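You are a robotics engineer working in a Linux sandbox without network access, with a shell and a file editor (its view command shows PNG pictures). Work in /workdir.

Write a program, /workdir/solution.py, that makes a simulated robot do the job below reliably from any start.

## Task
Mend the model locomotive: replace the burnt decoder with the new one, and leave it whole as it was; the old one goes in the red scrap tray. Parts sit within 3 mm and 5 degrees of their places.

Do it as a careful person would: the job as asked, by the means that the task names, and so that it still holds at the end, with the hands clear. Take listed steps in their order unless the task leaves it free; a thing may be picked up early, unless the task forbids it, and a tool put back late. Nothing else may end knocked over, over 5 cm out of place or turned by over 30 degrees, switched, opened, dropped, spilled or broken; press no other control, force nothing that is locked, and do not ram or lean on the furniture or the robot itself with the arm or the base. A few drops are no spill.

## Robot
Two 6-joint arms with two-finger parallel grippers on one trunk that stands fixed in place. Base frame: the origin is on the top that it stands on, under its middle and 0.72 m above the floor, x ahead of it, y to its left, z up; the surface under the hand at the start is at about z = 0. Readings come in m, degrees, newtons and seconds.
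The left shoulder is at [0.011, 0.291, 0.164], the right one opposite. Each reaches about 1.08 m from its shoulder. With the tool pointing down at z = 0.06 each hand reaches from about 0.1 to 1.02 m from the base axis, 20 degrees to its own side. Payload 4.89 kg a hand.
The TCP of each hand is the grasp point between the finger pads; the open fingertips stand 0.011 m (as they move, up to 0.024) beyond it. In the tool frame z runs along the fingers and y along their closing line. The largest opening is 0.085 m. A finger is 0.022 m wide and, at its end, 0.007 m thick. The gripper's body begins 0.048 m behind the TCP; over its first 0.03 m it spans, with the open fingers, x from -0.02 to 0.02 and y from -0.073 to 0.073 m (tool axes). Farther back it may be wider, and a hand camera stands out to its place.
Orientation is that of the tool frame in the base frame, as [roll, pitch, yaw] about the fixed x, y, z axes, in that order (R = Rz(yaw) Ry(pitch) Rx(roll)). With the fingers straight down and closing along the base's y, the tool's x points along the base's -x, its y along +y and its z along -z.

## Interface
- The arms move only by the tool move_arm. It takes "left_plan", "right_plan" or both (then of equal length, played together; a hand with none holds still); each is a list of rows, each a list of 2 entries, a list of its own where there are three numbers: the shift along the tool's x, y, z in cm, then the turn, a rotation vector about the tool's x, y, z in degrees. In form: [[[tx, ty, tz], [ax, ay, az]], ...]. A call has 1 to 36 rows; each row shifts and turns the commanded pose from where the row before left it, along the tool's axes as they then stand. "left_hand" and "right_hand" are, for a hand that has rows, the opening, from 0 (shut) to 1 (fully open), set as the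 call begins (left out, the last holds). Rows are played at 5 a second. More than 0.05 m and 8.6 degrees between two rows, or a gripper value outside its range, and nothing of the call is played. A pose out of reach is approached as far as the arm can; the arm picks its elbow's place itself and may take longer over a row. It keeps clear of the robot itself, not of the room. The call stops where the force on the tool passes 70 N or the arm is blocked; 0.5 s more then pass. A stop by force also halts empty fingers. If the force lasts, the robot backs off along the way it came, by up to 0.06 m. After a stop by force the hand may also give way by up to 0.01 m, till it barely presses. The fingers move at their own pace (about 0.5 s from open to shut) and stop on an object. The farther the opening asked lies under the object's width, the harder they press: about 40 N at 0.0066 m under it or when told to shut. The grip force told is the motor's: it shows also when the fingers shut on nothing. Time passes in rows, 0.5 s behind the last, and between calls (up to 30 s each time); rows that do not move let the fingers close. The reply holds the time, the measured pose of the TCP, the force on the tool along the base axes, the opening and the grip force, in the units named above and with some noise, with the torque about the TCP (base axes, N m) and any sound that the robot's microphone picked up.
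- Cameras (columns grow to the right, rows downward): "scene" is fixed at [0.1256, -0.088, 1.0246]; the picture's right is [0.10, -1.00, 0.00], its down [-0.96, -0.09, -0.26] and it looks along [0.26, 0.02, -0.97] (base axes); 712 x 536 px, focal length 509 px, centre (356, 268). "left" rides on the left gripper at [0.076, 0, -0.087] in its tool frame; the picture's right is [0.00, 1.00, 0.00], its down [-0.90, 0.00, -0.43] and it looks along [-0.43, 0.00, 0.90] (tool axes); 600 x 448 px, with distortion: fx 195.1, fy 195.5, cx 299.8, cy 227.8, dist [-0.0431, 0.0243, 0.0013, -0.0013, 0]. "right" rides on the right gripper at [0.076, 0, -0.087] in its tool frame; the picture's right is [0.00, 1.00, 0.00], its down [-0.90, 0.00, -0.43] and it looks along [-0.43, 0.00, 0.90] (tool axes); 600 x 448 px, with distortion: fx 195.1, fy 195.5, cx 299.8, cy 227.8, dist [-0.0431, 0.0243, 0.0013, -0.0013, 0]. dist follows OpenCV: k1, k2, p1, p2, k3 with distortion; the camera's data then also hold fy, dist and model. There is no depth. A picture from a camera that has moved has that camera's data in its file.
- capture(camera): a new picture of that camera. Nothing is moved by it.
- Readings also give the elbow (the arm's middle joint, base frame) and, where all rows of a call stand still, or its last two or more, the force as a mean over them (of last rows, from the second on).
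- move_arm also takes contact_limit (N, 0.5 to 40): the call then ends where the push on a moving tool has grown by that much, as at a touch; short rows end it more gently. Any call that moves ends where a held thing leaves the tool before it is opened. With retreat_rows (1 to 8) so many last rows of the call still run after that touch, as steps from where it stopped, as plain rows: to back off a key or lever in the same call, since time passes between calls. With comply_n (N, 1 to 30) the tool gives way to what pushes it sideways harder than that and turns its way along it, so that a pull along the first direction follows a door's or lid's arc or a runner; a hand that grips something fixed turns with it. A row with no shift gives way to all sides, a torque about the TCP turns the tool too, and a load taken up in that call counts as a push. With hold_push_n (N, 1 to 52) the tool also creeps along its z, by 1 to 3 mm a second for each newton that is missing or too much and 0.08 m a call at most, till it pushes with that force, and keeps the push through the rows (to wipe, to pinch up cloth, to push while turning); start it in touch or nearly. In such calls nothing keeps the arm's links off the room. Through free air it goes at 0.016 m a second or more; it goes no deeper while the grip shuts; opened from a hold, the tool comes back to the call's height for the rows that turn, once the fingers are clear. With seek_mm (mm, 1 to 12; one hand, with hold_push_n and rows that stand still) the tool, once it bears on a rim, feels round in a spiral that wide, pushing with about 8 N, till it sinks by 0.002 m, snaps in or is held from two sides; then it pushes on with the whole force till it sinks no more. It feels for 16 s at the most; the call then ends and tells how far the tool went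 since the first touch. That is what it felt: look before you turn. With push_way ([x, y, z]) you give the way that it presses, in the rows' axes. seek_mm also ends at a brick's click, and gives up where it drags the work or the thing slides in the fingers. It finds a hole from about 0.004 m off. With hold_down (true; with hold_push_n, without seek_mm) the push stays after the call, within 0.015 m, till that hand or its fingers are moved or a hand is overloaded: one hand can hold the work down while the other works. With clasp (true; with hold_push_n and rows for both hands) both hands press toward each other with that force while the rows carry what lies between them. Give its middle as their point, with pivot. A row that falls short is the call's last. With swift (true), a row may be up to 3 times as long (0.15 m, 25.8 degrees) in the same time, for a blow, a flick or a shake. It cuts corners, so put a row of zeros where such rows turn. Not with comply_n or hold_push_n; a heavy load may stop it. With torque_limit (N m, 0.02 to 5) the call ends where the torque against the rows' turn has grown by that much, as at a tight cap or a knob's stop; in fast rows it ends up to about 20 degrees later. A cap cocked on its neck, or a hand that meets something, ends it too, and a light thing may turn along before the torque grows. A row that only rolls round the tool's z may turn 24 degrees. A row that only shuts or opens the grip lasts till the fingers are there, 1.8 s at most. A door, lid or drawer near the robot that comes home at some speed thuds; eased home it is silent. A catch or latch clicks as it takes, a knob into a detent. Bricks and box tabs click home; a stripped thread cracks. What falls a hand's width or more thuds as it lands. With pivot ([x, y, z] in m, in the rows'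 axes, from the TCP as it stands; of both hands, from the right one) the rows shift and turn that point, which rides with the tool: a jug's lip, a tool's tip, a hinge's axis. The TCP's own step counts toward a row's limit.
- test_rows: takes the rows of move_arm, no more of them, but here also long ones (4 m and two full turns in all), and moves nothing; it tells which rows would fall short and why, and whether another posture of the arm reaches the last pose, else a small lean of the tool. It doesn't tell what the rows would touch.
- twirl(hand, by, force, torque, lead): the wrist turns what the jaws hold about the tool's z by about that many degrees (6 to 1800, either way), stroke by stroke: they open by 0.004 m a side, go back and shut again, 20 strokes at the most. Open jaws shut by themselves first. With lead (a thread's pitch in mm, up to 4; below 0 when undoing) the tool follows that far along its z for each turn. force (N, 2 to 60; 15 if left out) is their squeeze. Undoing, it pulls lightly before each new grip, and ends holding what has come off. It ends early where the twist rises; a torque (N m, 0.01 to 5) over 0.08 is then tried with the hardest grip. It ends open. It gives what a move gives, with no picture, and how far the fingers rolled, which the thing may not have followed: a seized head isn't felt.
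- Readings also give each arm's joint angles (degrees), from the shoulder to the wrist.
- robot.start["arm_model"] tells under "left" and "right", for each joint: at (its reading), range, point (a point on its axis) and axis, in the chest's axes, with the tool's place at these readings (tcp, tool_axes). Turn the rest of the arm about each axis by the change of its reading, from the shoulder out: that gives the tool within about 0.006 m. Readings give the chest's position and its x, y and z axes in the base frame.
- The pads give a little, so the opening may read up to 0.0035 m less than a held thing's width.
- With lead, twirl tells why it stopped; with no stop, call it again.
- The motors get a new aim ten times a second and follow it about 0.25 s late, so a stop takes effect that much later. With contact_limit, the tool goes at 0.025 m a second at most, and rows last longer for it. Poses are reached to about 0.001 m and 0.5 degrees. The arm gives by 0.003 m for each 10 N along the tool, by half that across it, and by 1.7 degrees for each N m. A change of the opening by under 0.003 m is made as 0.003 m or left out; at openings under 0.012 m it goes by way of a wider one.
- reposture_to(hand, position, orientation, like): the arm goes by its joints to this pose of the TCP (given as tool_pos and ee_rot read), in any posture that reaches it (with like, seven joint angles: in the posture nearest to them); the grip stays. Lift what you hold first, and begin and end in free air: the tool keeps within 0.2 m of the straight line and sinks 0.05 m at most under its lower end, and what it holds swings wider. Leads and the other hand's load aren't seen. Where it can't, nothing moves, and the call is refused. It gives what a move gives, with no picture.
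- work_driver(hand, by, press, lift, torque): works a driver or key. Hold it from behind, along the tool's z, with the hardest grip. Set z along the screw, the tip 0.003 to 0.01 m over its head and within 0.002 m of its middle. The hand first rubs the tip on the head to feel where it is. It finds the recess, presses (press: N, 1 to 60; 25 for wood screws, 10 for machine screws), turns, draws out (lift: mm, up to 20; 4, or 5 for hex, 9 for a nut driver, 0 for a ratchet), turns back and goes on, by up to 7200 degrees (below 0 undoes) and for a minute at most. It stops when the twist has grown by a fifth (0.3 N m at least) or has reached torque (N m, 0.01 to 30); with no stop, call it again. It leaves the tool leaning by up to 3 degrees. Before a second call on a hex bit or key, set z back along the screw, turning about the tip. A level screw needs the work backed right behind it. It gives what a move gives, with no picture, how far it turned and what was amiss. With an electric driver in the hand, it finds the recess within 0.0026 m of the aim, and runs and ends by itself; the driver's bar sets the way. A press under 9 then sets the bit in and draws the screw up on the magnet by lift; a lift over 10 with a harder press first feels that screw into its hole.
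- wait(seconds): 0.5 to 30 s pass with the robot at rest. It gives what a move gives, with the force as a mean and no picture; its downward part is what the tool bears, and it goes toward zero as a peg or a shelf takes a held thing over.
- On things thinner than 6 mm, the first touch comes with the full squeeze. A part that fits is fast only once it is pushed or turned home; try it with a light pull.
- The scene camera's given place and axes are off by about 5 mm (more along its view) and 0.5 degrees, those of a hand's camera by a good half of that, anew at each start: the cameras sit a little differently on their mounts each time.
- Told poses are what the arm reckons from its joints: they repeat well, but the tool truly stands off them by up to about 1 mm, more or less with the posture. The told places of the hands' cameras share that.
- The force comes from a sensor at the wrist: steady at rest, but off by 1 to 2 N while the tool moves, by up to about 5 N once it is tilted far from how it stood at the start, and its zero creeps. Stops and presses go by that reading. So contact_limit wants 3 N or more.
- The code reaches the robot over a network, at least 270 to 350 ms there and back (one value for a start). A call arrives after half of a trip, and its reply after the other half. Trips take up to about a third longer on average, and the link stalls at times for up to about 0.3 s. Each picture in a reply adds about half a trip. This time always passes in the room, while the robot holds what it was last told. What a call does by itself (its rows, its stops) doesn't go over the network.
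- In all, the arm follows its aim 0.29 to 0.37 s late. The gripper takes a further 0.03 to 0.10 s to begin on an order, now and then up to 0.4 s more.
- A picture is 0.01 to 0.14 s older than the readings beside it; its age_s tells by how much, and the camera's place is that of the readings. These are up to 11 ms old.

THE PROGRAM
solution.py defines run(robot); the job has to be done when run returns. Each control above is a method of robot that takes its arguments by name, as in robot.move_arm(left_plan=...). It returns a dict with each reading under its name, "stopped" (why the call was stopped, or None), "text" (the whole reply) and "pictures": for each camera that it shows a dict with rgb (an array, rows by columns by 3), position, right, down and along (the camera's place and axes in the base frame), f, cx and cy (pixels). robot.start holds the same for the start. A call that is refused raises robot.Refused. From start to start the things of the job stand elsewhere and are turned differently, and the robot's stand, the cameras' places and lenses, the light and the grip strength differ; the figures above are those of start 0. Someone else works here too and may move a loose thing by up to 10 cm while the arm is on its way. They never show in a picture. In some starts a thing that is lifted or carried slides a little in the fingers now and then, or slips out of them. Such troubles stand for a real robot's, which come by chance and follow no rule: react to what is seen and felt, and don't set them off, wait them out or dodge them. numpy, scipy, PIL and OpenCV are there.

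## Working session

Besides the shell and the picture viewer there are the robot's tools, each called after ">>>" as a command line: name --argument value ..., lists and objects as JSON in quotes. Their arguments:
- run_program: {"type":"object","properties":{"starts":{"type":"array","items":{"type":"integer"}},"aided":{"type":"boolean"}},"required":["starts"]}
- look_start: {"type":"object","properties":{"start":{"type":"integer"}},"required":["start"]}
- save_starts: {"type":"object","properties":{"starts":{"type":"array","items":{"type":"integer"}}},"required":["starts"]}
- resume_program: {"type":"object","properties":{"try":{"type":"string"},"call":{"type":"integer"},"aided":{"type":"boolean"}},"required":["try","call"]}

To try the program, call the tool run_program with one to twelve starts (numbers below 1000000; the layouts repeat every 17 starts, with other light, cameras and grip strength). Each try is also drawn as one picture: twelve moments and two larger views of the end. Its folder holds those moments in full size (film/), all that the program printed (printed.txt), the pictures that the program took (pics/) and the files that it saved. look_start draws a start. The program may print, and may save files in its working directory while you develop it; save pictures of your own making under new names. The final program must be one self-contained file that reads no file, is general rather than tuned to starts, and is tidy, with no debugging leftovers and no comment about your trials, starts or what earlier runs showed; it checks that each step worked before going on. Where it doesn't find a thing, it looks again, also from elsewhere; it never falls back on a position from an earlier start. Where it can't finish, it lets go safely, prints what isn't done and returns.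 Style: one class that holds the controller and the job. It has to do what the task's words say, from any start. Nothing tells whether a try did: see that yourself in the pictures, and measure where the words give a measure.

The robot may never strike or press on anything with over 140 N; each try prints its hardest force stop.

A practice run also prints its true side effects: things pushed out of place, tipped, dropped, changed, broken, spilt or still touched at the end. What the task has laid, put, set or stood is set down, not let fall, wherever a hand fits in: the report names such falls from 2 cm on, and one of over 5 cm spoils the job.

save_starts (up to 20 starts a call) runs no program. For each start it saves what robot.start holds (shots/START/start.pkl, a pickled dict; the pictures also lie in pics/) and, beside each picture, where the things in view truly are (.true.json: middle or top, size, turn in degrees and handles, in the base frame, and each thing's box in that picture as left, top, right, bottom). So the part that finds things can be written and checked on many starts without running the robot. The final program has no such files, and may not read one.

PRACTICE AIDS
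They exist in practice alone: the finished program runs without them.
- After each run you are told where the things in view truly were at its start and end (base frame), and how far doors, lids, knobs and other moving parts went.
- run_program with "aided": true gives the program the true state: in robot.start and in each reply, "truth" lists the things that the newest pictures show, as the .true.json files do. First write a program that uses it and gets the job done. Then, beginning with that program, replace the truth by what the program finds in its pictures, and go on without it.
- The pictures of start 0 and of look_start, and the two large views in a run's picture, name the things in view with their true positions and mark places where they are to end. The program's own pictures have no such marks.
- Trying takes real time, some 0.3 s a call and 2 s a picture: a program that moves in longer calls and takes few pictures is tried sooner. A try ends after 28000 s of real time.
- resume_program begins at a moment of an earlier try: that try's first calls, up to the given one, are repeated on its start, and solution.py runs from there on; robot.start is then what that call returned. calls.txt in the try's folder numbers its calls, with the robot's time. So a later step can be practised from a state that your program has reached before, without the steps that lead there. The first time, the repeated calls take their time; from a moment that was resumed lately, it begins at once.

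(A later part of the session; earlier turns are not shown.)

```bash
cd /workdir && cat src/2_vision.py
```

```text
    # Pictures

    def snapshot(self):
        """A picture from the hand's camera, with its colours sorted and its geometry."""
        picture = self.robot.capture(camera="left")["pictures"]["left"]
        pad, tip = self.width() / 2 / MM, reach_of_tips(self.width()) / MM
        finger = [(-12.5, 12.5, pad - 0.5, pad + 16, tip - 40, tip + 1.5), (-21, 21, pad - 2, 85, -140, tip - 22)]
        mirrored = [(x0, x1, -y1, -y0, z0, z1) for x0, x1, y0, y1, z0, z1 in finger]
        screens = [(self.tool(), boxes(*finger, *mirrored, (-40, 40, -60, 60, -140, -62)))]
        lens = [[picture["f"], 0, picture["cx"]], [0, picture.get("fy", picture["f"]), picture["cy"]], [0, 0, 1]]
        return SimpleNamespace(rgb=picture["rgb"].astype(np.float32), colours=sort_colours(picture["rgb"]),
                               told=self.camera_pose(picture), tool=self.tool(), gripper=screens,
                               lens=np.array(lens, float), bend=np.array(picture.get("dist", np.zeros(5)), float),
                               load=self.held and (self.held, self.tool() @ self.in_hand))

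    @staticmethod
    def camera_pose(picture):
        axes = np.array([picture["right"], picture["down"], picture["along"]]).T
        return frame(picture["position"], Rotation.from_matrix(axes).as_matrix())

    def eye(self, view):
        """The camera's true pose in a picture."""
        return view.told @ self.mount

    def pixels(self, view, points, eye=None):
        """Where points show in a picture."""
        local = carried(inverse(self.eye(view) if eye is None else eye), points)
        x, y = np.moveaxis(local[..., :2] / np.maximum(local[..., 2:], MM), -1, 0)
        k1, k2, p1, p2, _ = view.bend
        r2 = x * x + y * y
        swell = 1 + k1 * r2 + k2 * r2 * r2
        bent = np.stack([x * swell + 2 * p1 * x * y + p2 * (r2 + 2 * x * x),
                         y * swell + 2 * p2 * x * y + p1 * (r2 + 2 * y * y)], -1)
        return bent * view.lens.diagonal()[:2] + view.lens[:2, 2]

    def rays(self, view, pixels):
        """The directions in which the pixels look."""
        flat = cv2.undistortPoints(np.asarray(pixels, float).reshape(-1, 1, 2), view.lens, view.bend)[:, 0]
        directions = np.c_[flat, np.ones(len(flat))] @ self.eye(view)[:3, :3].T
        return directions / np.linalg.norm(directions, axis=1, keepdims=True)

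    def on_level(self, view, pixels, height):
        """Where the rays through the pixels meet a level plane."""
        origin, rays = self.eye(view)[:3, 3], self.rays(view, pixels)
        return origin + rays * (height - origin[2]) / np.minimum(rays[:, 2:], -0.05)

    @staticmethod
    def unhidden(origin, points, screens):
        """Which points none of the screens, each a pose and its boxes, hides from the origin."""
        seen = np.ones(len(points), bool)
        for pose, parts in screens:
            start = carried(inverse(pose), origin)
            seen &= cast(parts, start, carried(inverse(pose), points) - start).min(0, initial=1) > 0.985
        return seen

    def screens(self, view, name):
        """All that may hide the named thing in a picture."""
        load = [(view.load[1], MODELS[view.load[0]].boxes)] if view.load and view.load[0] != name else []
        return view.gripper + load + self.solids([name])

    # Finding things by their colours

    def blobs(self, name, view):
        """Middles of the patches of a thing's main colour that no other known thing explains, the largest first."""
        colour = MODELS[name].colours[0]
        mask = cv2.morphologyEx(np.uint8(view.colours[colour] > 0), cv2.MORPH_OPEN, np.ones((2, 2)))
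        if not len(rows):
            return []
        origin, ground = self.eye(view)[:3, 3], self.on_level(view, np.c_[columns, rows], 0)
        alike = [(pose, self.shape(other).boxes[[c == colour or other == "leaflet" for c in self.shape(other).colours]])
                 for other, pose in [*self.poses.items(), *filter(None, [view.load])] if other != name]
        alike = [(pose, parts + [[-4 * MM], [4 * MM]]) for pose, parts in alike]
        keep = self.unhidden(origin, ground, view.gripper + alike + list(self.fixtures.values()))
        mask[rows, columns] = keep & (ground[:, 0] > -0.03) & (np.abs(ground[:, 1]) < 0.7)
        _, labels = cv2.connectedComponents(cv2.dilate(mask, np.ones((5, 5))))
        size = np.prod(np.diff(MODELS[name].boxes[0], axis=0)[0, :2])
        found = []
        for label in range(1, labels.max() + 1):
            spots = np.argwhere((labels == label) & (mask > 0))[:, ::-1]
            area = len(spots) * (origin[2] / view.lens[0, 0]) ** 2
            if 0.12 * size < area < 15 * size:
                found.append((len(spots), spots.mean(0)))
        return [middle for _, middle in sorted(found, key=lambda blob: -blob[0])]

    def samples(self, name, view, middle, radius, count):
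        """Rays round a point, through pixels where nothing else hides the named thing, and the colours seen there."""
        origin = self.eye(view)[:3, 3]
        ball = middle + radius * np.array(list(product((-1, 0, 1), repeat=3))) / 1.2
        spots, limit = self.pixels(view, ball), np.array(view.rgb.shape[1::-1]) - 1
        low, high = spots.min(0).clip(0, limit), spots.max(0).clip(0, limit)
        stride = max(1.0, np.sqrt(np.prod(high - low) / count))
        spots = np.mgrid[low[0]:high[0] + 0.5:stride, low[1]:high[1] + 0.5:stride].reshape(2, -1).T.astype(int)
        rays = self.rays(view, spots)
        depth = np.minimum(np.linalg.norm(middle - origin), origin[2] / np.maximum(-rays[:, 2:], 0.05))
        keep = self.unhidden(origin, origin + rays * (depth - 0.012), self.screens(view, name))
        columns, rows = spots[keep].T
        return origin, rays[keep], {colour: votes[rows, columns] for colour, votes in view.colours.items()}

    @staticmethod
    def agreement(shape, poses, sample):
        """For each pose: the votes of the sampled pixels for it less those against it, and all votes cast."""
        origin, rays, seen = sample
        starts = np.einsum("nji,nj->ni", poses[:, :3, :3], origin - poses[:, :3, 3])
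        reaches = cast(shape.boxes, starts[:, None], rays @ poses[:, :3, :3])
        votes = np.array([seen[colour] for colour in shape.colours])[reaches.argmin(0), np.arange(len(rays))]
        votes *= np.isfinite(reaches.min(0))
        return votes.sum(1), np.abs(votes).sum(1)

    def match(self, shape, seeds, samples, spread):
        """The pose that fits the colours best, found by varying the best seeds less and less."""
        poses, random = np.array(seeds), np.random.default_rng(0)
        for scale in (1, 0.7, 0.5, 0.35, 0.2, 0.1, 0):
            scores = sum(self.agreement(shape, poses, sample)[0] for sample in samples)
            best = poses[np.argsort(-scores)[:int(4 + 16 * scale)]]
            changes = random.normal(size=(len(best), 12, 6)) * spread * scale
            poses = np.array([*best, *[nudged(pose, change) for pose, some in zip(best, changes) for change in some]])
        return best[0]

    def likeness(self, name, pose, view, enough=20):
        """From 1, where a picture shows the thing just at that pose, down to -1; nearer to 0 the less is in sight."""
        shape = self.shape(name)
        sample = self.samples(name, view, pose[:3, 3], np.linalg.norm(shape.boxes, axis=2).max(), 2500)
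        score, covered = self.agreement(shape, pose[None], sample)
        return score[0] / max(covered[0], enough)

    # Measuring things by their edges

    def outline(self, name, pose, view, reach):
        """Seeks a thing's edges within reach (pixels) of where the pose puts them.

        Returns rows of: model point (3), the edge's normal in the picture (2), its place along that normal, a weight.
        """
        shape, eye = self.shape(name), self.eye(view)[:3, 3]
        origin, found = carried(inverse(pose), eye), [np.zeros((0, 7))]
        for index, ((colour, rounding, _), box) in enumerate(zip(shape.parts, shape.boxes)):
            is_flat = box[1, 2] - box[0, 2] < MM
            if rounding is None or (is_flat and origin[2] - box[1, 2] < 0.25 * np.linalg.norm(origin - box.mean(0))):
                continue
            points, outward, along = self.silhouette(box, rounding * MM, origin, view.lens[0, 0])
            pixel = np.linalg.norm(points - origin, axis=1, keepdims=True) / view.lens[0, 0]
            screens = [(pose, np.delete(shape.boxes, index, 0)), *self.screens(view, name)]
            spots = self.pixels(view, carried(pose, points))
            seen = np.all((spots > reach + 4) & (spots < np.array(view.rgb.shape[1::-1]) - reach - 5), 1)
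            for side in (-1.5, 1.5):
                seen &= self.unhidden(eye, carried(pose, points + side * pixel * outward), screens)
            if seen.any():
                points, spots = points[seen], spots[seen]
                tangents = self.pixels(view, carried(pose, points + along[seen] * MM)) - spots
                normals = tangents[:, ::-1] * [1, -1] / np.linalg.norm(tangents, axis=1, keepdims=True)
                away = self.pixels(view, carried(pose, points + outward[seen] * MM)) - spots
                normals *= np.sign(np.sum(normals * away, 1, keepdims=True))
                offsets, weights = self.steepest_fall(view.rgb @ np.float32(TINTS[colour]), spots, normals, reach)
                weights /= 1 + (0.3 * rounding * MM / pixel[seen, 0]) ** 2
                found.append(np.c_[points, normals, np.sum(spots * normals, 1) + offsets, weights])
        return np.vstack(found)

    @staticmethod
    def silhouette(box, rounding, origin, focal):
        """Points on the outline of a rounded box seen from the origin, with their outward and along-edge directions."""
        core = box + [[rounding], [-rounding]]
        in_sight, rows = np.array([origin < core[0], origin > core[1]]), [np.zeros((0, 9))]
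        for (a, b, c), side_b, side_c in product(((0, 1, 2), (1, 2, 0), (2, 0, 1)), (0, 1), (0, 1)):
            ends = core.copy()
            ends[:, b], ends[:, c] = core[side_b, b], core[side_c, c]
            sight = (ends - origin) / np.linalg.norm(ends - origin, axis=1, keepdims=True)
            length = focal * np.linalg.norm(sight[1] - sight[0])
            if in_sight[side_b, b] != in_sight[side_c, c] and length > 6:
                inset = (ends[1] - ends[0]) * 2.2 / length
                line = np.linspace(ends[0] + inset, ends[1] - inset, int(min(length / 2, 40)))
                normal = np.cross(np.eye(3)[a], line[0] - origin)
                normal *= np.sign(normal @ (line[0] - box.mean(0))) / np.linalg.norm(normal)
                rows.append(np.c_[line + rounding * normal, np.tile(np.r_[normal, np.eye(3)[a]], (len(line), 1))])
        return np.hsplit(np.vstack(rows), 3)

    @staticmethod
    def steepest_fall(image, spots, normals, reach):
        """How far along each normal the image falls most steeply, and a weight for how clearly."""
        steps, rows = np.arange(-reach - 2, reach + 2.01, 0.25), np.arange(len(spots))
        grid, tangents = spots[:, None] + steps[:, None] * normals[:, None], normals[:, None, ::-1] * [1, -1]
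        profile = np.mean([cv2.remap(image, np.float32(grid + aside * tangents), None, cv2.INTER_CUBIC)
                           for aside in (-0.8, 0, 0.8)], 0)
        fall = -4 * ndimage.gaussian_filter1d(profile, 2.4, axis=1, order=1, mode="nearest")
        is_peak = (fall[:, 1:-1] >= fall[:, :-2]) & (fall[:, 1:-1] >= fall[:, 2:])
        peak = 1 + np.argmax(is_peak * fall[:, 1:-1] * np.exp(-0.5 * (steps[1:-1] / (reach + 1)) ** 2), 1)
        left, top, right = (fall[rows, peak + k] for k in (-1, 0, 1))
        offsets = steps[peak] + 0.125 * ((left - right) / np.minimum(left - 2 * top + right, -1e-6)).clip(-1, 1)
        return offsets, ((top - 4) / 10).clip(0, 1) * (np.abs(offsets) < reach)

    def fit(self, name, pose, views, spread, axes=np.eye(3), mount_spread=np.zeros(6), reach=5):
        """Refines a pose, and the camera's mount if it has a spread, by the thing's edges.

        Returns the pose and the share of the edges that it meets in the picture where that is least.
        """
        spreads, mount, change = np.r_[spread, mount_spread], self.mount, np.zeros(12)

        def placed(change):
            return nudged(pose, (change * spreads)[:6], axes), nudged(mount, (change * spreads)[6:])

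        def misses(change):
            thing, camera = placed(change)
            spots = [self.pixels(view, carried(thing, rows[:, :3]), view.told @ camera)
                     for view, rows in zip(views, edges)]
            found = np.vstack(edges)
            return np.sum(np.vstack(spots) * found[:, 3:5], 1) - found[:, 5]

        for reach in np.geomspace(reach, 1.5, 5):
            edges = [self.outline(name, placed(change)[0], view, reach) for view in views]
            trust = np.concatenate([rows[:, 6] for rows in edges])
            slopes = np.array([(misses(change + 0.01 * unit) - misses(change)) / 0.01 for unit in np.eye(12)])
            for _ in range(4):
                miss = misses(change)
                weighted = slopes * trust / (1 + (5 * miss / reach) ** 2)
                change -= np.linalg.solve(weighted @ slopes.T + np.eye(12), weighted @ miss + change)
            self.mount = placed(change)[1]
        met = np.split((np.abs(misses(change)) < 0.8) & (trust > 0.05), np.cumsum([len(rows) for rows in edges])[:-1])
        return placed(change)[0], min(some.sum() / max(len(some), 10) for some in met)

    # Recognising things

    def recognise(self, name, views):
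        """Finds a thing in the pictures, as near to its last known place as it can. Returns whether it did."""
        shape, known, is_loose = self.shape(name), self.poses.get(name), name in SEATS
        radius = 1.3 * np.linalg.norm(shape.boxes[..., :2], axis=2).max()
        turns = [turned(Z * yaw) for yaw in range(0, 360, 10)]
        for place in self.likely_places(name, views)[:4]:
            samples = [self.samples(name, view, place, radius, 600 if is_loose else 1200) for view in views]
            if is_loose:
                seeds = [frame(place, axes) for axes in [*turns, *Rotation.random(600, 0).as_matrix()]]
                pose = self.match(shape, seeds, samples, np.r_[[130 * radius] * 3, LOOSE[3:]])
                pose = self.which_way_up(name, pose, views)
            else:
                seeds = [frame(place * [1, 1, 0], axes) @ frame(X * radius * shift)
                         for axes in turns for shift in (0, 0.2, 0.4)]
                pose = self.match(shape, seeds + [known] * (known is not None), samples, STANDING)
            if name in TWINS:
                own, twin = (sum(self.agreement(MODELS[which], np.array([pose, pose @ HALF_TURN]), sample)[0]
                                 for sample in samples).max() for which in (name, TWINS[name]))
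                if twin > 1.2 * own:
                    continue
            if min(self.likeness(name, pose, view) for view in views) > (0.25 if name in ("tray", "holder") else 0.4):
                self.poses[name] = self.as_it_pointed(name, pose)
                return True
        return False

    def as_it_pointed(self, name, pose):
        """A thing whose ends look alike is taken to point about the same way as before."""
        former = self.released.get(name, self.poses.get(name, pose))
        is_reversed = name not in ("chassis", "old decoder") and pose[:3, 0] @ former[:3, 0] < 0
        return pose @ HALF_TURN if is_reversed else pose

    def likely_places(self, name, views):
        """Where the patches of a thing's colour lie, those nearest to its last known place first."""
        leads = [(view, self.rays(view, spots)) for view in views if (spots := self.blobs(name, view))]

        def at_height(height):
            return [origin + ray * (height - origin[2]) / ray[2]
                    for view, rays in leads for ray in rays for origin in [self.eye(view)[:3, 3]]]

        places = at_height(0.08 if name == "chassis" else 0.015)
        if name in SEATS:
            places += [place for place in at_height(0.07) if np.linalg.norm(place - self.seat("hood")[:3, 3]) < 0.09]
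        if name in self.poses:
            known = self.poses[name][:3, 3] + Z * 0.08 * (name == "chassis")
            places = sorted([known, *places], key=lambda place: np.linalg.norm(place - known))
        if name in SEATS:
            places = [self.triangulate(leads, place) for place in places]
        return [place for index, place in enumerate(places)
                if all(np.linalg.norm(place - other) > 0.015 for other in places[:index])]

    def which_way_up(self, name, pose, views):
        """A part looks much alike when rolled by quarter turns, so each is fitted and the likest is taken."""
        known = self.poses.get(name, np.eye(4))
        guesses = [guess @ frame(axes=turned(X * roll)) for guess in (pose, known) for roll in (0, 90, 180, 270)
                   if apart(pose, guess)[0] < 0.04] + [frame(pose[:3, 3], turned(Z * heading(pose)))]

        def merit(pose, share):
            distance, angle = apart(pose, known)
            is_unmoved = distance < 4 * MM and angle < 10
            looks = [self.likeness(name, pose, view) + 0.3 * self.stub_likeness(name, pose, view) for view in views]
            return np.mean(looks) + 0.2 * share + 0.04 * pose[2, 2] + 0.03 * is_unmoved

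        return max((self.fit(name, guess, views, LOOSE) for guess in guesses), key=lambda fitted: merit(*fitted))[0]

    def stub_likeness(self, name, pose, view):
        """Like likeness, for just the chimney or plug that stands out from a part's body."""
        shape = MODELS[name]
        points = carried(pose, cloud(shape.boxes[1]))
        seen = self.unhidden(self.eye(view)[:3, 3], points, [(pose, shape.boxes[:1]), *self.screens(view, name)])
        votes = ndimage.map_coordinates(view.colours[shape.colours[1]], self.pixels(view, points).T[::-1], order=0)
        return np.mean(votes * seen)

    def triangulate(self, leads, place):
        """The point where the rays to one patch cross, starting from a guess."""
        for _ in range(2):
            normal, right = 1e-3 * np.eye(3), 1e-3 * place
            for view, rays in leads:
                origin = self.eye(view)[:3, 3]
                ray = rays[np.argmax(np.abs(rays @ (place - origin)))]
                across = np.eye(3) - np.outer(ray, ray)
                if np.linalg.norm(across @ (place - origin)) < 0.07:
                    normal, right = normal + across, right + across @ origin
            place = np.linalg.solve(normal, right)
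        return place

    def find_wall_and_leaflet(self, view):
        """The wall stands where the mat ends; the leaflet's foot is a white strip with mat before and beside it."""
        mat = cv2.morphologyEx(np.uint8(view.colours["green"] > 0), cv2.MORPH_OPEN, np.ones((7, 7)))
        wall = np.percentile(self.on_level(view, np.argwhere(mat)[::7, ::-1], 0)[:, 0], 99.8)
        self.fixtures["wall"] = frame(X * wall), boxes((0, 500, -1000, 1000, 0, 1000))
        sample = self.samples("leaflet", view, np.array([wall - 0.2, 0, 0]), 0.33, 12000)
        seeds = [frame((wall - back, y, 0), turned(Z * yaw)) for back, y, yaw
                 in product(np.arange(0.18, 0.33, 0.02), np.arange(-0.3, 0.31, 0.05), range(-20, 21, 10))]
        pose = self.match(LEAFLET_FOOT, seeds, [sample], np.array([10, 25, 0, 0, 0, 4]))
        score, covered = self.agreement(LEAFLET_FOOT, pose[None], sample)
        if score[0] > 0.4 * max(covered[0], 50):
            self.poses["leaflet"] = pose

    def read_label(self, views):
        """Turns the new decoder's pose so that its label reads along x. Returns how clear the reading was."""
        name, ink, verdict = "new decoder", lettering("DECODER"), 0
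        grid = np.stack([*np.meshgrid(np.linspace(-11, 11, 89), np.linspace(4, -4, 33)), np.full((33, 89), 6)], -1) * MM
        for view in views:
            origin = carried(inverse(self.poses[name]), self.eye(view)[:3, 3])
            if origin[2] > 0.6 * np.linalg.norm(origin):
                pose, _ = self.fit(name, self.poses[name], [view], np.ones(6), reach=2)
                spots = np.float32(self.pixels(view, carried(pose, grid)))
                label = cv2.remap(view.rgb.mean(2), spots, None, cv2.INTER_CUBIC)
                verdict -= np.sum(label * ink) / (label[8:-8, 6:-6].std() * 36 + 1)
        if verdict < 0:
            self.poses[name] = self.poses[name] @ HALF_TURN
        return abs(verdict)

    # Looking

    def glance(self, besides=None):
        """Takes a picture, and follows up the things in it that no longer stand where they were."""
        view = self.snapshot()
        for name in set(self.poses) - {"leaflet", besides}:
            if self.likeness(name, self.poses[name], view, 150) < -0.3:
                self.recognise(name, [view])
        return view

    def look_at(self, point, distance, name=None, earlier=()):
        """Takes a picture of a point from a clear place unlike those of the earlier pictures, if there is one."""
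        hand, solids = self.hand_and_load(self.width()), self.solids()
        aim = np.array([-0.05 if self.held == "hood" else -0.28, 0, 1])
        former = [self.rays(view, self.pixels(view, point))[0] for view in earlier]
        options, yaw_now = [], self.left_arm(self.tool()[None])[2]
        for far, yaw, lean in product((1, 1.25, 1.6), range(0, 360, 15), (-10, 5, 25)):
            axes = pointing_down(facing(self.tool()) + yaw, lean)
            sight = axes @ aim / np.linalg.norm(aim)
            if all(sight @ other < 0.96 for other in former):
                novelty = min([abs(wrapped(facing(axes) - facing(view.tool))) for view in earlier] + [90])
                tool = frame(point - sight * distance * far - axes @ self.camera, axes)
                options.append((4 * far + lean / 40 - novelty / 50, tool))
        costs, tools = map(np.array, zip(*options))
        costs += np.abs(self.left_arm(tools)[2] - yaw_now) / 200
        costs += 10 * ~self.unhidden(point, (tools @ frame(self.camera))[:, :3, 3], self.solids([name]))
        usable = np.flatnonzero(self.fits(tools, hand, 0.02, solids))
        for tool in tools[usable[np.argsort(costs[usable])[:5]]]:
            if poses := self.route(tool):
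                self.go(poses)
                return self.glance(name)
        return None

    def survey(self):
        """Looks over the whole mat from above."""
        for shift, lean in (((0, 0, 0), -5), ((-0.04, -0.15, -0.02), 5), ((-0.02, 0.13, 0), -5)):
            self.travel(frame(LOOKOUT[:3, 3] + shift, pointing_down(0, lean)))
            view = self.glance()
            if "leaflet" not in self.poses:
                self.find_wall_and_leaflet(view)
            wanted = [name for name in ("chassis", "tray", "holder") if name not in self.poses]
            if all([self.recognise(name, [view]) for name in wanted]) and "leaflet" in self.poses:
                return

    def search(self, name):
        """Looks for a thing, first at likely places and then all over the mat. Returns the picture that shows it."""
        likely = [self.poses[other][:2, 3] for other in (name, "holder", "chassis", "tray") if other in self.poses]
        for x, y in likely + list(product((0.2, 0.38, 0.56), (-0.4, -0.2, 0, 0.2))):
            view = self.look_at(np.array([x, y, 0.015]), 0.22, name) or self.look_at(np.array([x, y, 0.12]), 0.17, name)
            if view and self.recognise(name, [view]):
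                return view
        raise RuntimeError(f"the {name} was not found")

    def examine(self, name, count):
        """Measures a thing from so many sides and returns the pictures. Follows it or searches if it has moved."""
        views, distance = [], {"chassis": 0.18, "tray": 0.2, "hood": 0.16}.get(name, 0.125)
        for _ in range(count + 4):
            view = None
            if name in self.poses:
                middle = self.poses[name][:3, 3] + Z * {"chassis": 0.07, "tray": 0.02}.get(name, 0)
                view = self.look_at(middle, distance, name, views)
            if view and self.recognise(name, views + [view]):
                views.append(view)
            elif view and views and self.recognise(name, [view]):
                views = [view]
            else:
                views = [self.search(name)]
            if len(views) == count:
                if name in SEATS:
                    self.measure_neighbours(name, views)
                return views
        raise RuntimeError(f"the {name} could not be measured")

    def measure_neighbours(self, name, views):
        """Refines the places of the things that stand near a loose part, as the fingers must pass between them."""
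        for other in {"chassis", "tray", "holder"} & set(self.poses):
            pose = self.poses[other]
            seen = [view for view in views if self.likeness(other, pose, view, 400) > 0.3]
            if seen and apart(pose, self.poses[name])[0] < 0.15:
                if other == "tray":
                    samples = [self.samples(other, view, pose[:3, 3], 0.09, 3000) for view in seen]
                    self.poses[other] = self.match(MODELS[other], [pose], samples, STANDING / 3)
                else:
                    self.poses[other], _ = self.fit(other, pose, seen, STANDING / 3, reach=7)

    def confirm(self, name, view):
        """Makes sure by a picture that a thing is still where it was, and refines its place; else finds it anew."""
        pose = self.poses[name]
        if self.likeness(name, pose, view) > 0.2:
            if name == "tray":
                return
            refined, share = self.fit(name, pose, [view], STANDING * [0.3, 0.3, 0, 0, 0, 0.2])
            if share > 0.4:
                self.poses[name] = refined
                return
        self.examine(name, 1)
        raise RuntimeError(f"the {name} was no longer where it had been")

    def check_load(self, view):
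        """Measures how the held thing sits in the fingers, as it may have slid. Returns whether it could."""
        name, tool = self.held, self.tool()
        pose = tool @ self.in_hand
        sample = self.samples(name, view, pose[:3, 3], 1.5 * np.linalg.norm(MODELS[name].boxes, axis=2).max(), 1500)
        slid = np.array([raised(pose, -drop) for drop in np.arange(0, 0.025, MM)])
        guess = slid[np.argmax(self.agreement(MODELS[name], slid, sample)[0])]
        pose, share = self.fit(name, guess, [view], IN_HAND, tool[:3, :3], reach=4)
        if share > 0.4:
            self.in_hand = inverse(tool) @ pose
        return share > 0.4

    def calibrate(self):
        """Finds how the camera sits on its mount, from pictures all round the locomotive."""
        for _ in range(3):
            views = self.examine("chassis", 4)
            for reach in (10, 3):
                self.poses["chassis"], share = self.fit("chassis", self.poses["chassis"], views, STANDING,
                                                        mount_spread=MOUNT, reach=reach)
            if share > 0.55:
                return
            self.mount = np.eye(4)
        raise RuntimeError("the camera could not be calibrated")
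```

```bash
cd /workdir; cat dev/build.py dev/pulls.py dev/logger.py dev/sum2.sh; sed -n 1,80p runs/042_start70/calls.txt | cut -c1-200; ls runs/042_start70
```

```text
import sys
R=lambda f:open('/workdir/'+f).read()
s=R('src/0_head.py')+'\n\nclass Mender:\n    """Holds the robot\'s controls, what is known of the things, and the steps of the job."""\n\n'+R('src/1_motion.py')+R('src/2_vision.py')+R('src/3_job.py')
if '-d' in sys.argv: s+=R('dev/logger.py')
for a in sys.argv[1:]:
    if a.endswith('.py'): s+='\n'+R(a)
compile(s,'solution.py','exec'); open('/workdir/solution.py','w').write(s); print(len(s.split('\n')),'lines')
def _pulls(self):
    self.park_idle_arm(); self.survey(); self.calibrate()
    def once():
        self.examine("chassis", 1); self.pick("hood", self.best_grip("hood"))
    def back():
        self.press_home("hood", 0.04, 1.5 * MM); self.fitted.append("hood"); del self.poses["hood"]
    for k in range(6):
        if self.attempt(once) or self.attempt(back): break
    self.attempt(self.withdraw)
Mender.run = _pulls


# ---- development logger (not part of the final program)
np.set_printoptions(suppress=True)
import pickle, builtins, time, traceback, functools
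def _log(*a): builtins.print(*a, file=open('log.txt', 'a'))
def _d(x):
    if isinstance(x, np.ndarray) and x.shape == (4, 4): return f"{(x[:3,3]/MM).round(1).tolist()}h{heading(x):.1f}t{tilt(x):.1f}"
    if isinstance(x, np.ndarray): return str(x.round(3).tolist()) if x.size < 8 else 'arr'
    if isinstance(x, (float, np.floating)): return f"{x:.4g}"
    if isinstance(x, SimpleNamespace): return f"grip({_d(x.pose)} {turn_of(inverse(frame(axes=pointing_down(0)))@x.pose).round()} o{x.opening:.3f} c{x.cost:.2f})" if hasattr(x, 'cost') else f"v{getattr(x,'n','?')}"
    if isinstance(x, (list, tuple)): return '[' + ','.join(map(_d, x)) + ']' if len(x) < 6 else f'list{len(x)}'
    return str(x)
class _Rec:
    def __init__(s, r): s.r = r; s.start = r.start; s.Refused = r.Refused; s.log = []; s.truth = {}; s.state = r.start; s.job = None; s.calls = 0; s.take(r.start)
    def take(s, rep):
        t = rep.get('truth')
        for x in ((t['things'] if isinstance(t, dict) else t) if t else ()):
            o = s.truth.get(x['name'])
            if o and 'centre' in x and np.linalg.norm(np.subtract(o['centre'], x['centre'])) > 0.0025 and not (s.job and s.job.held): _log('      TRUTH moved', x['name'], o['centre'], o['yaw'], '->', x['centre'], x['yaw'], x['tilt'])
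            s.truth[x['name']] = x
    def __getattr__(s, n):
        def f(**kw):
            s.calls += 1; rep = getattr(s.r, n)(**kw); s.take(rep)
            if 'left_tool_pos' in rep:
                s.state = rep
                extra = [l[:260] for l in rep['text'].split('\n') if not l.startswith(('left', 'right', 'chest', 'time_s', 'truth', 'head', 'stops so far'))]
                if extra or 'hold_push_n' in kw: _log(f'      #{s.calls}', rep['time_s'], {k: v for k, v in kw.items() if 'plan' not in k}, extra, rep['left_tool_pos'], rep['left_ft_force'], rep['left_gripper_width'])
            if n == 'capture':
                j = s.job; p = dict(rep['pictures'][kw['camera']]); p['rgb'] = cv2.imencode('.png', p['rgb'])[1]
                s.log.append(dict(pic=p, call=s.calls, read={k: v for k, v in s.state.items() if k not in ('pictures', 'arm_model', 'text', 'truth')}, truth=dict(s.truth),
                                  job=dict(poses=dict(j.poses), fitted=list(j.fitted), held=j.held, in_hand=j.in_hand, held_width=j.held_width, mount=j.mount, fixtures=dict(j.fixtures), idle_arm=j.idle_arm, camera=j.camera, chest=j.chest, arms=j.arms)))
            return rep
        return f
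_depth = [0]
_TRUE = {'chassis': 'locomotive chassis', 'hood': 'engine hood', 'old decoder': 'burnt decoder', 'new decoder': 'new decoder', 'tray': 'red scrap tray', 'leaflet': 'locomotive leaflet'}
def _wrap(name, enter):
    f = getattr(Mender, name)
    @functools.wraps(f)
    def g(self, *a, **k):
        pad = ' ' * _depth[0]; t0 = time.process_time(); args = ' '.join(map(_d, a))
        if enter: _log(f"{pad}{self.state['time_s']} #{self.robot.calls} > {name} {args}")
        _depth[0] += 1
        try: r = f(self, *a, **k)
        except Exception as e:
            if not getattr(e, 'told', 0): _log(f"{pad}!! {name} {args}: {type(e).__name__} {e}"); e.told = 1
            raise
        finally: _depth[0] -= 1
        x = ''; n = a[0] if a and isinstance(a[0], str) else self.held if name == 'check_load' else None
        if name in ('recognise', 'confirm') and n in self.poses: x = _d(self.poses[n])
        if name == 'check_load': x = f"{(self.in_hand[:3,3]/MM).round(2)} {turn_of(self.in_hand@frame(axes=pointing_down(0))).round(1)} world {_d(self.tool()@self.in_hand)}"
        if name == 'pick': x = f"{(self.in_hand[:3,3]/MM).round(2)}"
        if name == 'calibrate': x = str(np.r_[self.mount[:3, 3] / MM, turn_of(self.mount)].round(2)) + _d(self.poses['chassis'])
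        if name == 'find_wall_and_leaflet': x = _d(self.fixtures['wall'][0]) + _d(self.poses.get('leaflet')); n = 'leaflet'
        if name == 'look_at': x = _d(self.tool())
        if name == 'settle': x = f"{((self.tool()[:3,3]-a[0][:3,3])/MM).round(2)} {turn_of(self.tool()@inverse(a[0])).round(2)} #{self.robot.calls}"; args = ''
        if name == 'check_seated': x = str(self.robot.truth.get(_TRUE['chassis'])['centre']) if self.robot.truth else ''
        if name == 'park_idle_arm': x = _d(self.joints('right'))
        t = self.robot.truth.get(_TRUE.get(n))
        if x and t: x += f" TRUE {t['centre']} {t['yaw']} {t['tilt']}"
        if x or not enter: _log(f"{pad}{name} {args} = {_d(r)} {x} ({time.process_time()-t0:.1f}s)")
        return r
    setattr(Mender, name, g)
for _n in 'prepare take_hood_off scrap_old_decoder fit_new_decoder put_hood_on withdraw survey search examine calibrate pick set_down press_home check_seated let_go back_off'.split(): _wrap(_n, True)
for _n in 'settle recognise confirm check_load read_label best_grip feel_down find_wall_and_leaflet look_at park_idle_arm'.split(): _wrap(_n, False)
_snap = Mender.snapshot
def _snapshot(self):
    v = _snap(self); v.n = len(self.robot.log) - 1; return v
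Mender.snapshot = _snapshot
def run(robot):
    r = _Rec(robot); r.job = j = Mender(r)
    try: j.run()
    except Exception: _log(traceback.format_exc()); raise
    finally:
        _log('END', r.state['time_s'], 'calls', r.calls, 'pics', len(r.log), 'cpu', round(time.process_time())); pickle.dump(r.log, open('log.pkl', 'wb'))
#!/bin/bash
# troubles, moves and presses of logged runs, one line each
for r in "$@"; do echo -n "== $r presses: "; grep -h 'hold_push' $r/log.txt | sed -e "s/.*hold_push_n': \([0-9]*\)\(, 'seek\)\?.*/\1\2/" -e "s/, 'seek/s/" | tr '\n' ' '; grep -h 'check_seated .* = ' $r/log.txt | sed -e 's/.*TRUE \[.*\] \([-0-9.]*\) .*(.*/\1/' | tr '\n' ' '; echo
grep -h '!!\|TRUTH moved\|Traceback\|thud\|DROP\|force on the tool passed\|blocked' $r/log.txt | sed -e 's/^ */   /' -e 's/RuntimeError//' -e 's/grip(.*):/:/' | cut -c1-${W:-140}; done
1 8.0 s move_arm
2 10.2 s move_arm
3 12.6 s move_arm
4 12.9 s capture
5 16.4 s move_arm
6 16.7 s capture
7 20.8 s move_arm
8 21.2 s capture
9 25.4 s move_arm
10 25.8 s capture
11 28.9 s move_arm
12 29.2 s capture
13 32.1 s move_arm
14 32.4 s capture
15 33.5 s test_rows
16 35.5 s move_arm
17 40.6 s move_arm
18 41.0 s capture
19 44.3 s move_arm
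20 45.8 s move_arm
21 47.4 s move_arm
22 47.8 s capture
23 50.1 s move_arm
24 52.3 s move_arm
25 54.5 s move_arm
26 54.8 s capture
27 58.5 s move_arm
28 58.8 s capture
29 60.7 s move_arm
30 62.3 s move_arm
31 65.2 s move_arm
32 65.6 s capture
33 67.4 s move_arm
34 70.4 s move_arm
35 73.0 s move_arm
36 75.5 s move_arm
37 77.8 s move_arm
38 79.8 s move_arm
39 80.2 s capture
40 81.2 s test_rows
41 83.0 s move_arm
42 85.0 s move_arm
43 85.4 s capture
44 88.6 s move_arm
45 90.2 s move_arm
46 90.5 s capture
47 92.9 s move_arm
48 95.1 s move_arm
49 96.9 s move_arm
50 99.7 s move_arm
51 101.7 s move_arm
52 102.1 s capture
53 104.3 s move_arm
54 104.6 s capture
55 105.7 s test_rows
56 107.5 s move_arm
57 109.0 s move_arm
58 109.4 s capture
59 112.7 s move_arm
60 114.2 s move_arm
61 115.8 s move_arm
62 116.2 s capture
63 118.5 s move_arm
64 120.7 s move_arm
65 122.5 s move_arm
66 125.3 s move_arm
67 127.3 s move_arm
68 127.7 s capture
69 129.5 s move_arm
70 129.8 s capture
71 130.9 s test_rows
72 132.7 s move_arm
73 134.6 s move_arm
74 135.1 s capture
75 138.3 s move_arm
76 139.9 s move_arm
77 141.5 s move_arm
78 141.8 s capture
79 144.2 s move_arm
80 146.3 s move_arm
calls.txt
film
film.png
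log.pkl
log.txt
pics
printed.txt
solution.py
```

```bash
cd /workdir && sed -n 20,110p runs/042_start70/log.txt | cut -c1-260; cat runs/042_start70/printed.txt | tail; cat dev/mkresume.py; cat runs/041_start37/solution.py | tail -60
```

```text
 recognise chassis [v5] = True [227.6, -56.8, 0.0]h-91.9t0.0 TRUE [0.227, -0.057, 0.056] -91.0 0 (0.1s)
best_grip hood = grip([-0.0, 0.0, 9.7]h180.0t180.0 [0. 0. 0.] o0.052 c0.00)  (0.4s)
32.1 #15 > pick hood grip([-0.0, 0.0, 9.7]h180.0t180.0 [0. 0. 0.] o0.052 c0.00)
 confirm chassis v6 = None [226.8, -57.0, 0.0]h-91.2t0.0 TRUE [0.227, -0.057, 0.056] -91.0 0 (0.1s)
 settle  = None [-0.7  -0.46 -0.27] [-0.3   0.01  0.27] #21 (0.0s)
      #23 50.1 {'left_hand': 0.45176470588235285} ['heard: pop'] [0.226, -0.0817, 0.0806] [0.2, -0.3, 0.0] 0.04
      TRUTH moved engine hood [0.226, -0.081, 0.077] -91.0 -> [0.226, -0.08, 0.084] -91.0 0
pick hood grip([-0.0, 0.0, 9.7]h180.0t180.0 [0. 0. 0.] o0.052 c0.00) = None [0.52 0.7  9.4 ] TRUE [0.225, -0.081, 0.112] -91.0 1 (0.2s)
54.5 #25 > press_home hood 0.04 0.0015
 check_load v8 = True [0.01 0.18 9.5 ] [-0.1 -0.1 -0.1] world [225.1, -82.1, 106.0]h-90.8t0.2 TRUE [0.225, -0.081, 0.112] -91.0 1 (0.0s)
 check_load v9 = True [-0.34 -0.08  9.64] [-0.1 -0.1 -0.1] world [226.2, -82.7, 111.4]h-91.4t0.2 TRUE [0.226, -0.081, 0.117] -92.0 0 (0.0s)
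 confirm chassis v9 = None [226.5, -57.3, 0.0]h-91.2t0.0 TRUE [0.227, -0.057, 0.056] -91.0 0 (0.1s)
 settle  = None [-0.47 -0.58  0.16] [ 0.18 -0.28  0.34] #30 (0.0s)
 check_load v10 = True [-0.38 -0.19  9.56] [-0.1  0.1  0.1] world [226.1, -82.8, 83.2]h-91.5t0.1 TRUE [0.226, -0.081, 0.089] -92.0 0 (0.0s)
 settle  = None [-0.02  0.25  0.14] [-0.01  0.11  0.17] #33 (0.0s)
      #34 70.4 {'contact_limit': 4} ["stopped in row 11 (left hand): the force on the tool changed by as much as was asked; the commanded pose now lies on the row's line, as far along as the tool got"] [0.2261, -0.0814, 0.082] [0.0, 0.1, 0.4] 0.04
 feel_down [226.2, -81.1, 80.6]h88.9t179.9 0.004 = 0.001438  (0.0s)
      #35 73.0 {'hold_push_n': 26} ['heard: snap'] [0.2264, -0.0816, 0.0804] [-1.9, 5.2, 24.8] 0.04
 73.0 #35 > let_go 
77.8 #37 > examine chassis 1
 look_at [0.226, -0.057, 0.07] 0.18 chassis [] = v11 [227.0, -68.9, 161.3]h88.8t169.9 (0.1s)
 recognise chassis [v11] = True [228.2, -59.8, 0.0]h-89.1t0.0 TRUE [0.227, -0.057, 0.056] -91.0 0 (0.1s)
best_grip hood = grip([-0.0, 0.0, 9.7]h180.0t180.0 [0. 0. 0.] o0.052 c0.00)  (0.4s)
79.8 #40 > pick hood grip([-0.0, 0.0, 9.7]h180.0t180.0 [0. 0. 0.] o0.052 c0.00)
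 confirm chassis v12 = None [226.8, -57.2, 0.0]h-91.1t0.0 TRUE [0.227, -0.057, 0.056] -91.0 0 (0.1s)
 settle  = None [-0.04 -0.29  0.03] [-0.1  -0.2  -0.19] #45 (0.0s)
!! pick hood grip([-0.0, 0.0, 9.7]h180.0t180.0 [0. 0. 0.] o0.052 c0.00): RuntimeError the hood did not come free
99.7 #50 > back_off 
101.7 #52 > examine chassis 1
 look_at [0.227, -0.057, 0.07] 0.18 chassis [] = v15 [227.4, -68.9, 161.6]h88.8t170.2 (0.1s)
 recognise chassis [v15] = True [228.1, -59.4, 0.0]h-90.2t0.0 TRUE [0.227, -0.057, 0.056] -91.0 0 (0.1s)
best_grip hood = grip([-0.0, 0.0, 22.7]h180.0t180.0 [0. 0. 0.] o0.052 c3.60)  (0.4s)
104.3 #55 > pick hood grip([-0.0, 0.0, 22.7]h180.0t180.0 [0. 0. 0.] o0.052 c3.60)
 confirm chassis v16 = None [226.9, -57.6, 0.0]h-91.0t0.0 TRUE [0.227, -0.057, 0.056] -91.0 0 (0.1s)
 settle  = None [ 0.37 -0.11  1.13] [-0.3   0.01 -0.06] #61 (0.0s)
!! pick hood grip([-0.0, 0.0, 22.7]h180.0t180.0 [0. 0. 0.] o0.052 c3.60): RuntimeError the hood did not come free
125.3 #66 > back_off 
127.3 #68 > examine chassis 1
 look_at [0.227, -0.058, 0.07] 0.18 chassis [] = v19 [227.6, -68.9, 161.7]h89.0t170.2 (0.1s)
 recognise chassis [v19] = True [227.8, -59.1, 0.0]h-90.7t0.0 TRUE [0.227, -0.058, 0.056] -91.0 0 (0.1s)
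best_grip hood = grip([-0.0, 0.0, 9.7]h180.0t180.0 [0. 0. 0.] o0.052 c6.37)  (0.4s)
129.5 #71 > pick hood grip([-0.0, 0.0, 9.7]h180.0t180.0 [0. 0. 0.] o0.052 c6.37)
 confirm chassis v20 = None [226.7, -58.6, 0.0]h-90.9t0.0 TRUE [0.227, -0.058, 0.056] -91.0 0 (0.1s)
 settle  = None [ 0.63  0.38 -0.87] [-0.2  -0.1   0.01] #77 (0.0s)
!! pick hood grip([-0.0, 0.0, 9.7]h180.0t180.0 [0. 0. 0.] o0.052 c6.37): RuntimeError the hood did not come free
150.9 #82 > back_off 
152.9 #84 > examine chassis 1
 look_at [0.227, -0.059, 0.07] 0.18 chassis [] = v23 [227.4, -71.0, 160.6]h89.2t170.1 (0.1s)
 recognise chassis [v23] = True [226.6, -61.2, 0.0]h-91.1t0.0 TRUE [0.228, -0.059, 0.056] -91.0 0 (0.1s)
best_grip hood = grip([-0.0, 0.0, 22.7]h180.0t180.0 [0. 0. 0.] o0.052 c9.81)  (0.4s)
155.5 #87 > pick hood grip([-0.0, 0.0, 22.7]h180.0t180.0 [0. 0. 0.] o0.052 c9.81)
 confirm chassis v24 = None [227.5, -59.7, 0.0]h-90.7t0.0 TRUE [0.228, -0.059, 0.056] -91.0 0 (0.1s)
 settle  = None [-0.15 -0.15  0.23] [-0.   -0.2   0.07] #93 (0.0s)
!! pick hood grip([-0.0, 0.0, 22.7]h180.0t180.0 [0. 0. 0.] o0.052 c9.81): RuntimeError the hood did not come free
177.1 #98 > back_off 
179.1 #100 > examine chassis 1
 look_at [0.228, -0.06, 0.07] 0.18 chassis [] = v27 [228.4, -72.0, 161.5]h89.3t170.0 (0.1s)
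 recognise chassis [v27] = True [228.6, -63.7, 0.0]h-90.0t0.0 TRUE [0.228, -0.06, 0.056] -91.0 0 (0.1s)
best_grip hood = grip([-0.0, 0.0, 9.7]h180.0t180.0 [0. 0. 0.] o0.052 c12.17)  (0.4s)
181.4 #103 > pick hood grip([-0.0, 0.0, 9.7]h180.0t180.0 [0. 0. 0.] o0.052 c12.17)
 confirm chassis v28 = None [227.6, -60.5, 0.0]h-90.7t0.0 TRUE [0.228, -0.06, 0.056] -91.0 0 (0.1s)
 settle  = None [-0.13 -0.05  0.03] [0.1  0.3  0.06] #107 (0.0s)
!! pick hood grip([-0.0, 0.0, 9.7]h180.0t180.0 [0. 0. 0.] o0.052 c12.17): RuntimeError the hood did not come free
199.7 #112 > back_off 
201.6 #114 > examine chassis 1
 look_at [0.228, -0.06, 0.07] 0.18 chassis [] = v31 [228.7, -72.2, 161.6]h89.4t169.8 (0.1s)
 recognise chassis [v31] = True [227.5, -62.2, 0.0]h-91.0t0.0 TRUE [0.228, -0.061, 0.056] -91.0 0 (0.1s)
best_grip hood = grip([-0.0, 0.0, 9.7]h180.0t180.0 [0. 0. 0.] o0.052 c16.19)  (0.4s)
204.2 #117 > pick hood grip([-0.0, 0.0, 9.7]h180.0t180.0 [0. 0. 0.] o0.052 c16.19)
 confirm chassis v32 = None [227.5, -61.4, 0.0]h-90.6t0.0 TRUE [0.228, -0.061, 0.056] -91.0 0 (0.1s)
 settle  = None [-0.18 -0.03  0.13] [0.2  0.3  0.01] #123 (0.0s)
!! pick hood grip([-0.0, 0.0, 9.7]h180.0t180.0 [0. 0. 0.] o0.052 c16.19): RuntimeError the hood did not come free
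225.5 #128 > back_off 
227.5 #130 > examine chassis 1
 look_at [0.228, -0.061, 0.07] 0.18 chassis [] = v35 [228.8, -73.4, 161.0]h89.3t169.9 (0.1s)
 recognise chassis [v35] = True [227.4, -63.2, 0.0]h-91.0t0.0 TRUE [0.227, -0.061, 0.056] -91.0 0 (0.1s)
best_grip hood = grip([-0.0, 0.0, 22.7]h180.0t180.0 [0. 0. 0.] o0.052 c18.72)  (0.4s)
230.0 #133 > pick hood grip([-0.0, 0.0, 22.7]h180.0t180.0 [0. 0. 0.] o0.052 c18.72)
 confirm chassis v36 = None [226.9, -61.7, 0.0]h-90.8t0.0 TRUE [0.227, -0.061, 0.056] -91.0 0 (0.1s)
 settle  = None [-0.58 -0.07 -0.77] [ 0.    0.   -0.35] #139 (0.0s)
!! pick hood grip([-0.0, 0.0, 22.7]h180.0t180.0 [0. 0. 0.] o0.052 c18.72): RuntimeError the hood did not come free
251.1 #144 > back_off 
253.1 #146 > examine chassis 1
 look_at [0.227, -0.062, 0.07] 0.18 chassis [] = v39 [227.5, -73.9, 161.4]h89.0t169.8 (0.1s)
 recognise chassis [v39] = True [227.4, -65.8, 0.0]h-90.7t0.0 TRUE [0.227, -0.062, 0.056] -91.0 0 (0.1s)
best_grip hood = grip([-0.0, 0.0, 9.7]h180.0t180.0 [0. 0. 0.] o0.052 c21.58)  (0.4s)
255.2 #149 > pick hood grip([-0.0, 0.0, 9.7]h180.0t180.0 [0. 0. 0.] o0.052 c21.58)
 confirm chassis v40 = None [226.1, -62.7, 0.0]h-91.0t0.0 TRUE [0.227, -0.062, 0.056] -91.0 0 (0.1s)
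 settle  = None [-0.34 -0.28 -0.17] [ 0.1  -0.1  -0.03] #155 (0.0s)
!! pick hood grip([-0.0, 0.0, 9.7]h180.0t180.0 [0. 0. 0.] o0.052 c21.58): RuntimeError the hood did not come free
276.7 #160 > back_off 
# mkresume.py RUN picture_index first_step -> /workdir/dev/_resume.py ; prints the call to resume from
import sys,pickle,base64
L=pickle.load(open('/workdir/runs/'+sys.argv[1]+'/log.pkl','rb')); e=L[int(sys.argv[2])]
open('/workdir/dev/_resume.py','w').write(f'''
import base64
_J = pickle.loads(base64.b64decode({base64.b64encode(pickle.dumps(e['job']))!r}))
def _init(self, robot):
    self.robot, self.state = robot, robot.start
    self.__dict__.update(_J); self.latched = False; self.failed_grips = []; self.released = {{}}
    self.state = robot.wait(seconds=0.5)
Mender.__init__ = _init
for _k in 'park_idle_arm prepare take_hood_off scrap_old_decoder fit_new_decoder put_hood_on'.split():
    if _k == {sys.argv[3]!r}: break
    setattr(Mender, _k, lambda self: None)
''')
print('call',e['call'])
import numpy as np
def run(robot):
    def mv(rows, **k):
        r = robot.move_arm(left_plan=rows, **k)
        print(r['time_s'], r['left_tool_pos'], r['left_ft_force'], r['left_moment'], r['left_gripper_width'], r['left_finger_force'], [l for l in r['text'].split('\n') if 'heard' in l or 'stopped' in l])
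        return r
    Z0 = [[0, 0, 0], [0, 0, 0]]
    mv([[[0, 0, -0.15], [0, 0, 0]]] * 3 + [Z0])
    mv([Z0] * 3, left_hand=0.038 / 0.085)
    for k in range(5):
        if 'pop' in mv([[[0, 0, -0.1], [0, 0, 0]], Z0])['text']: break
```

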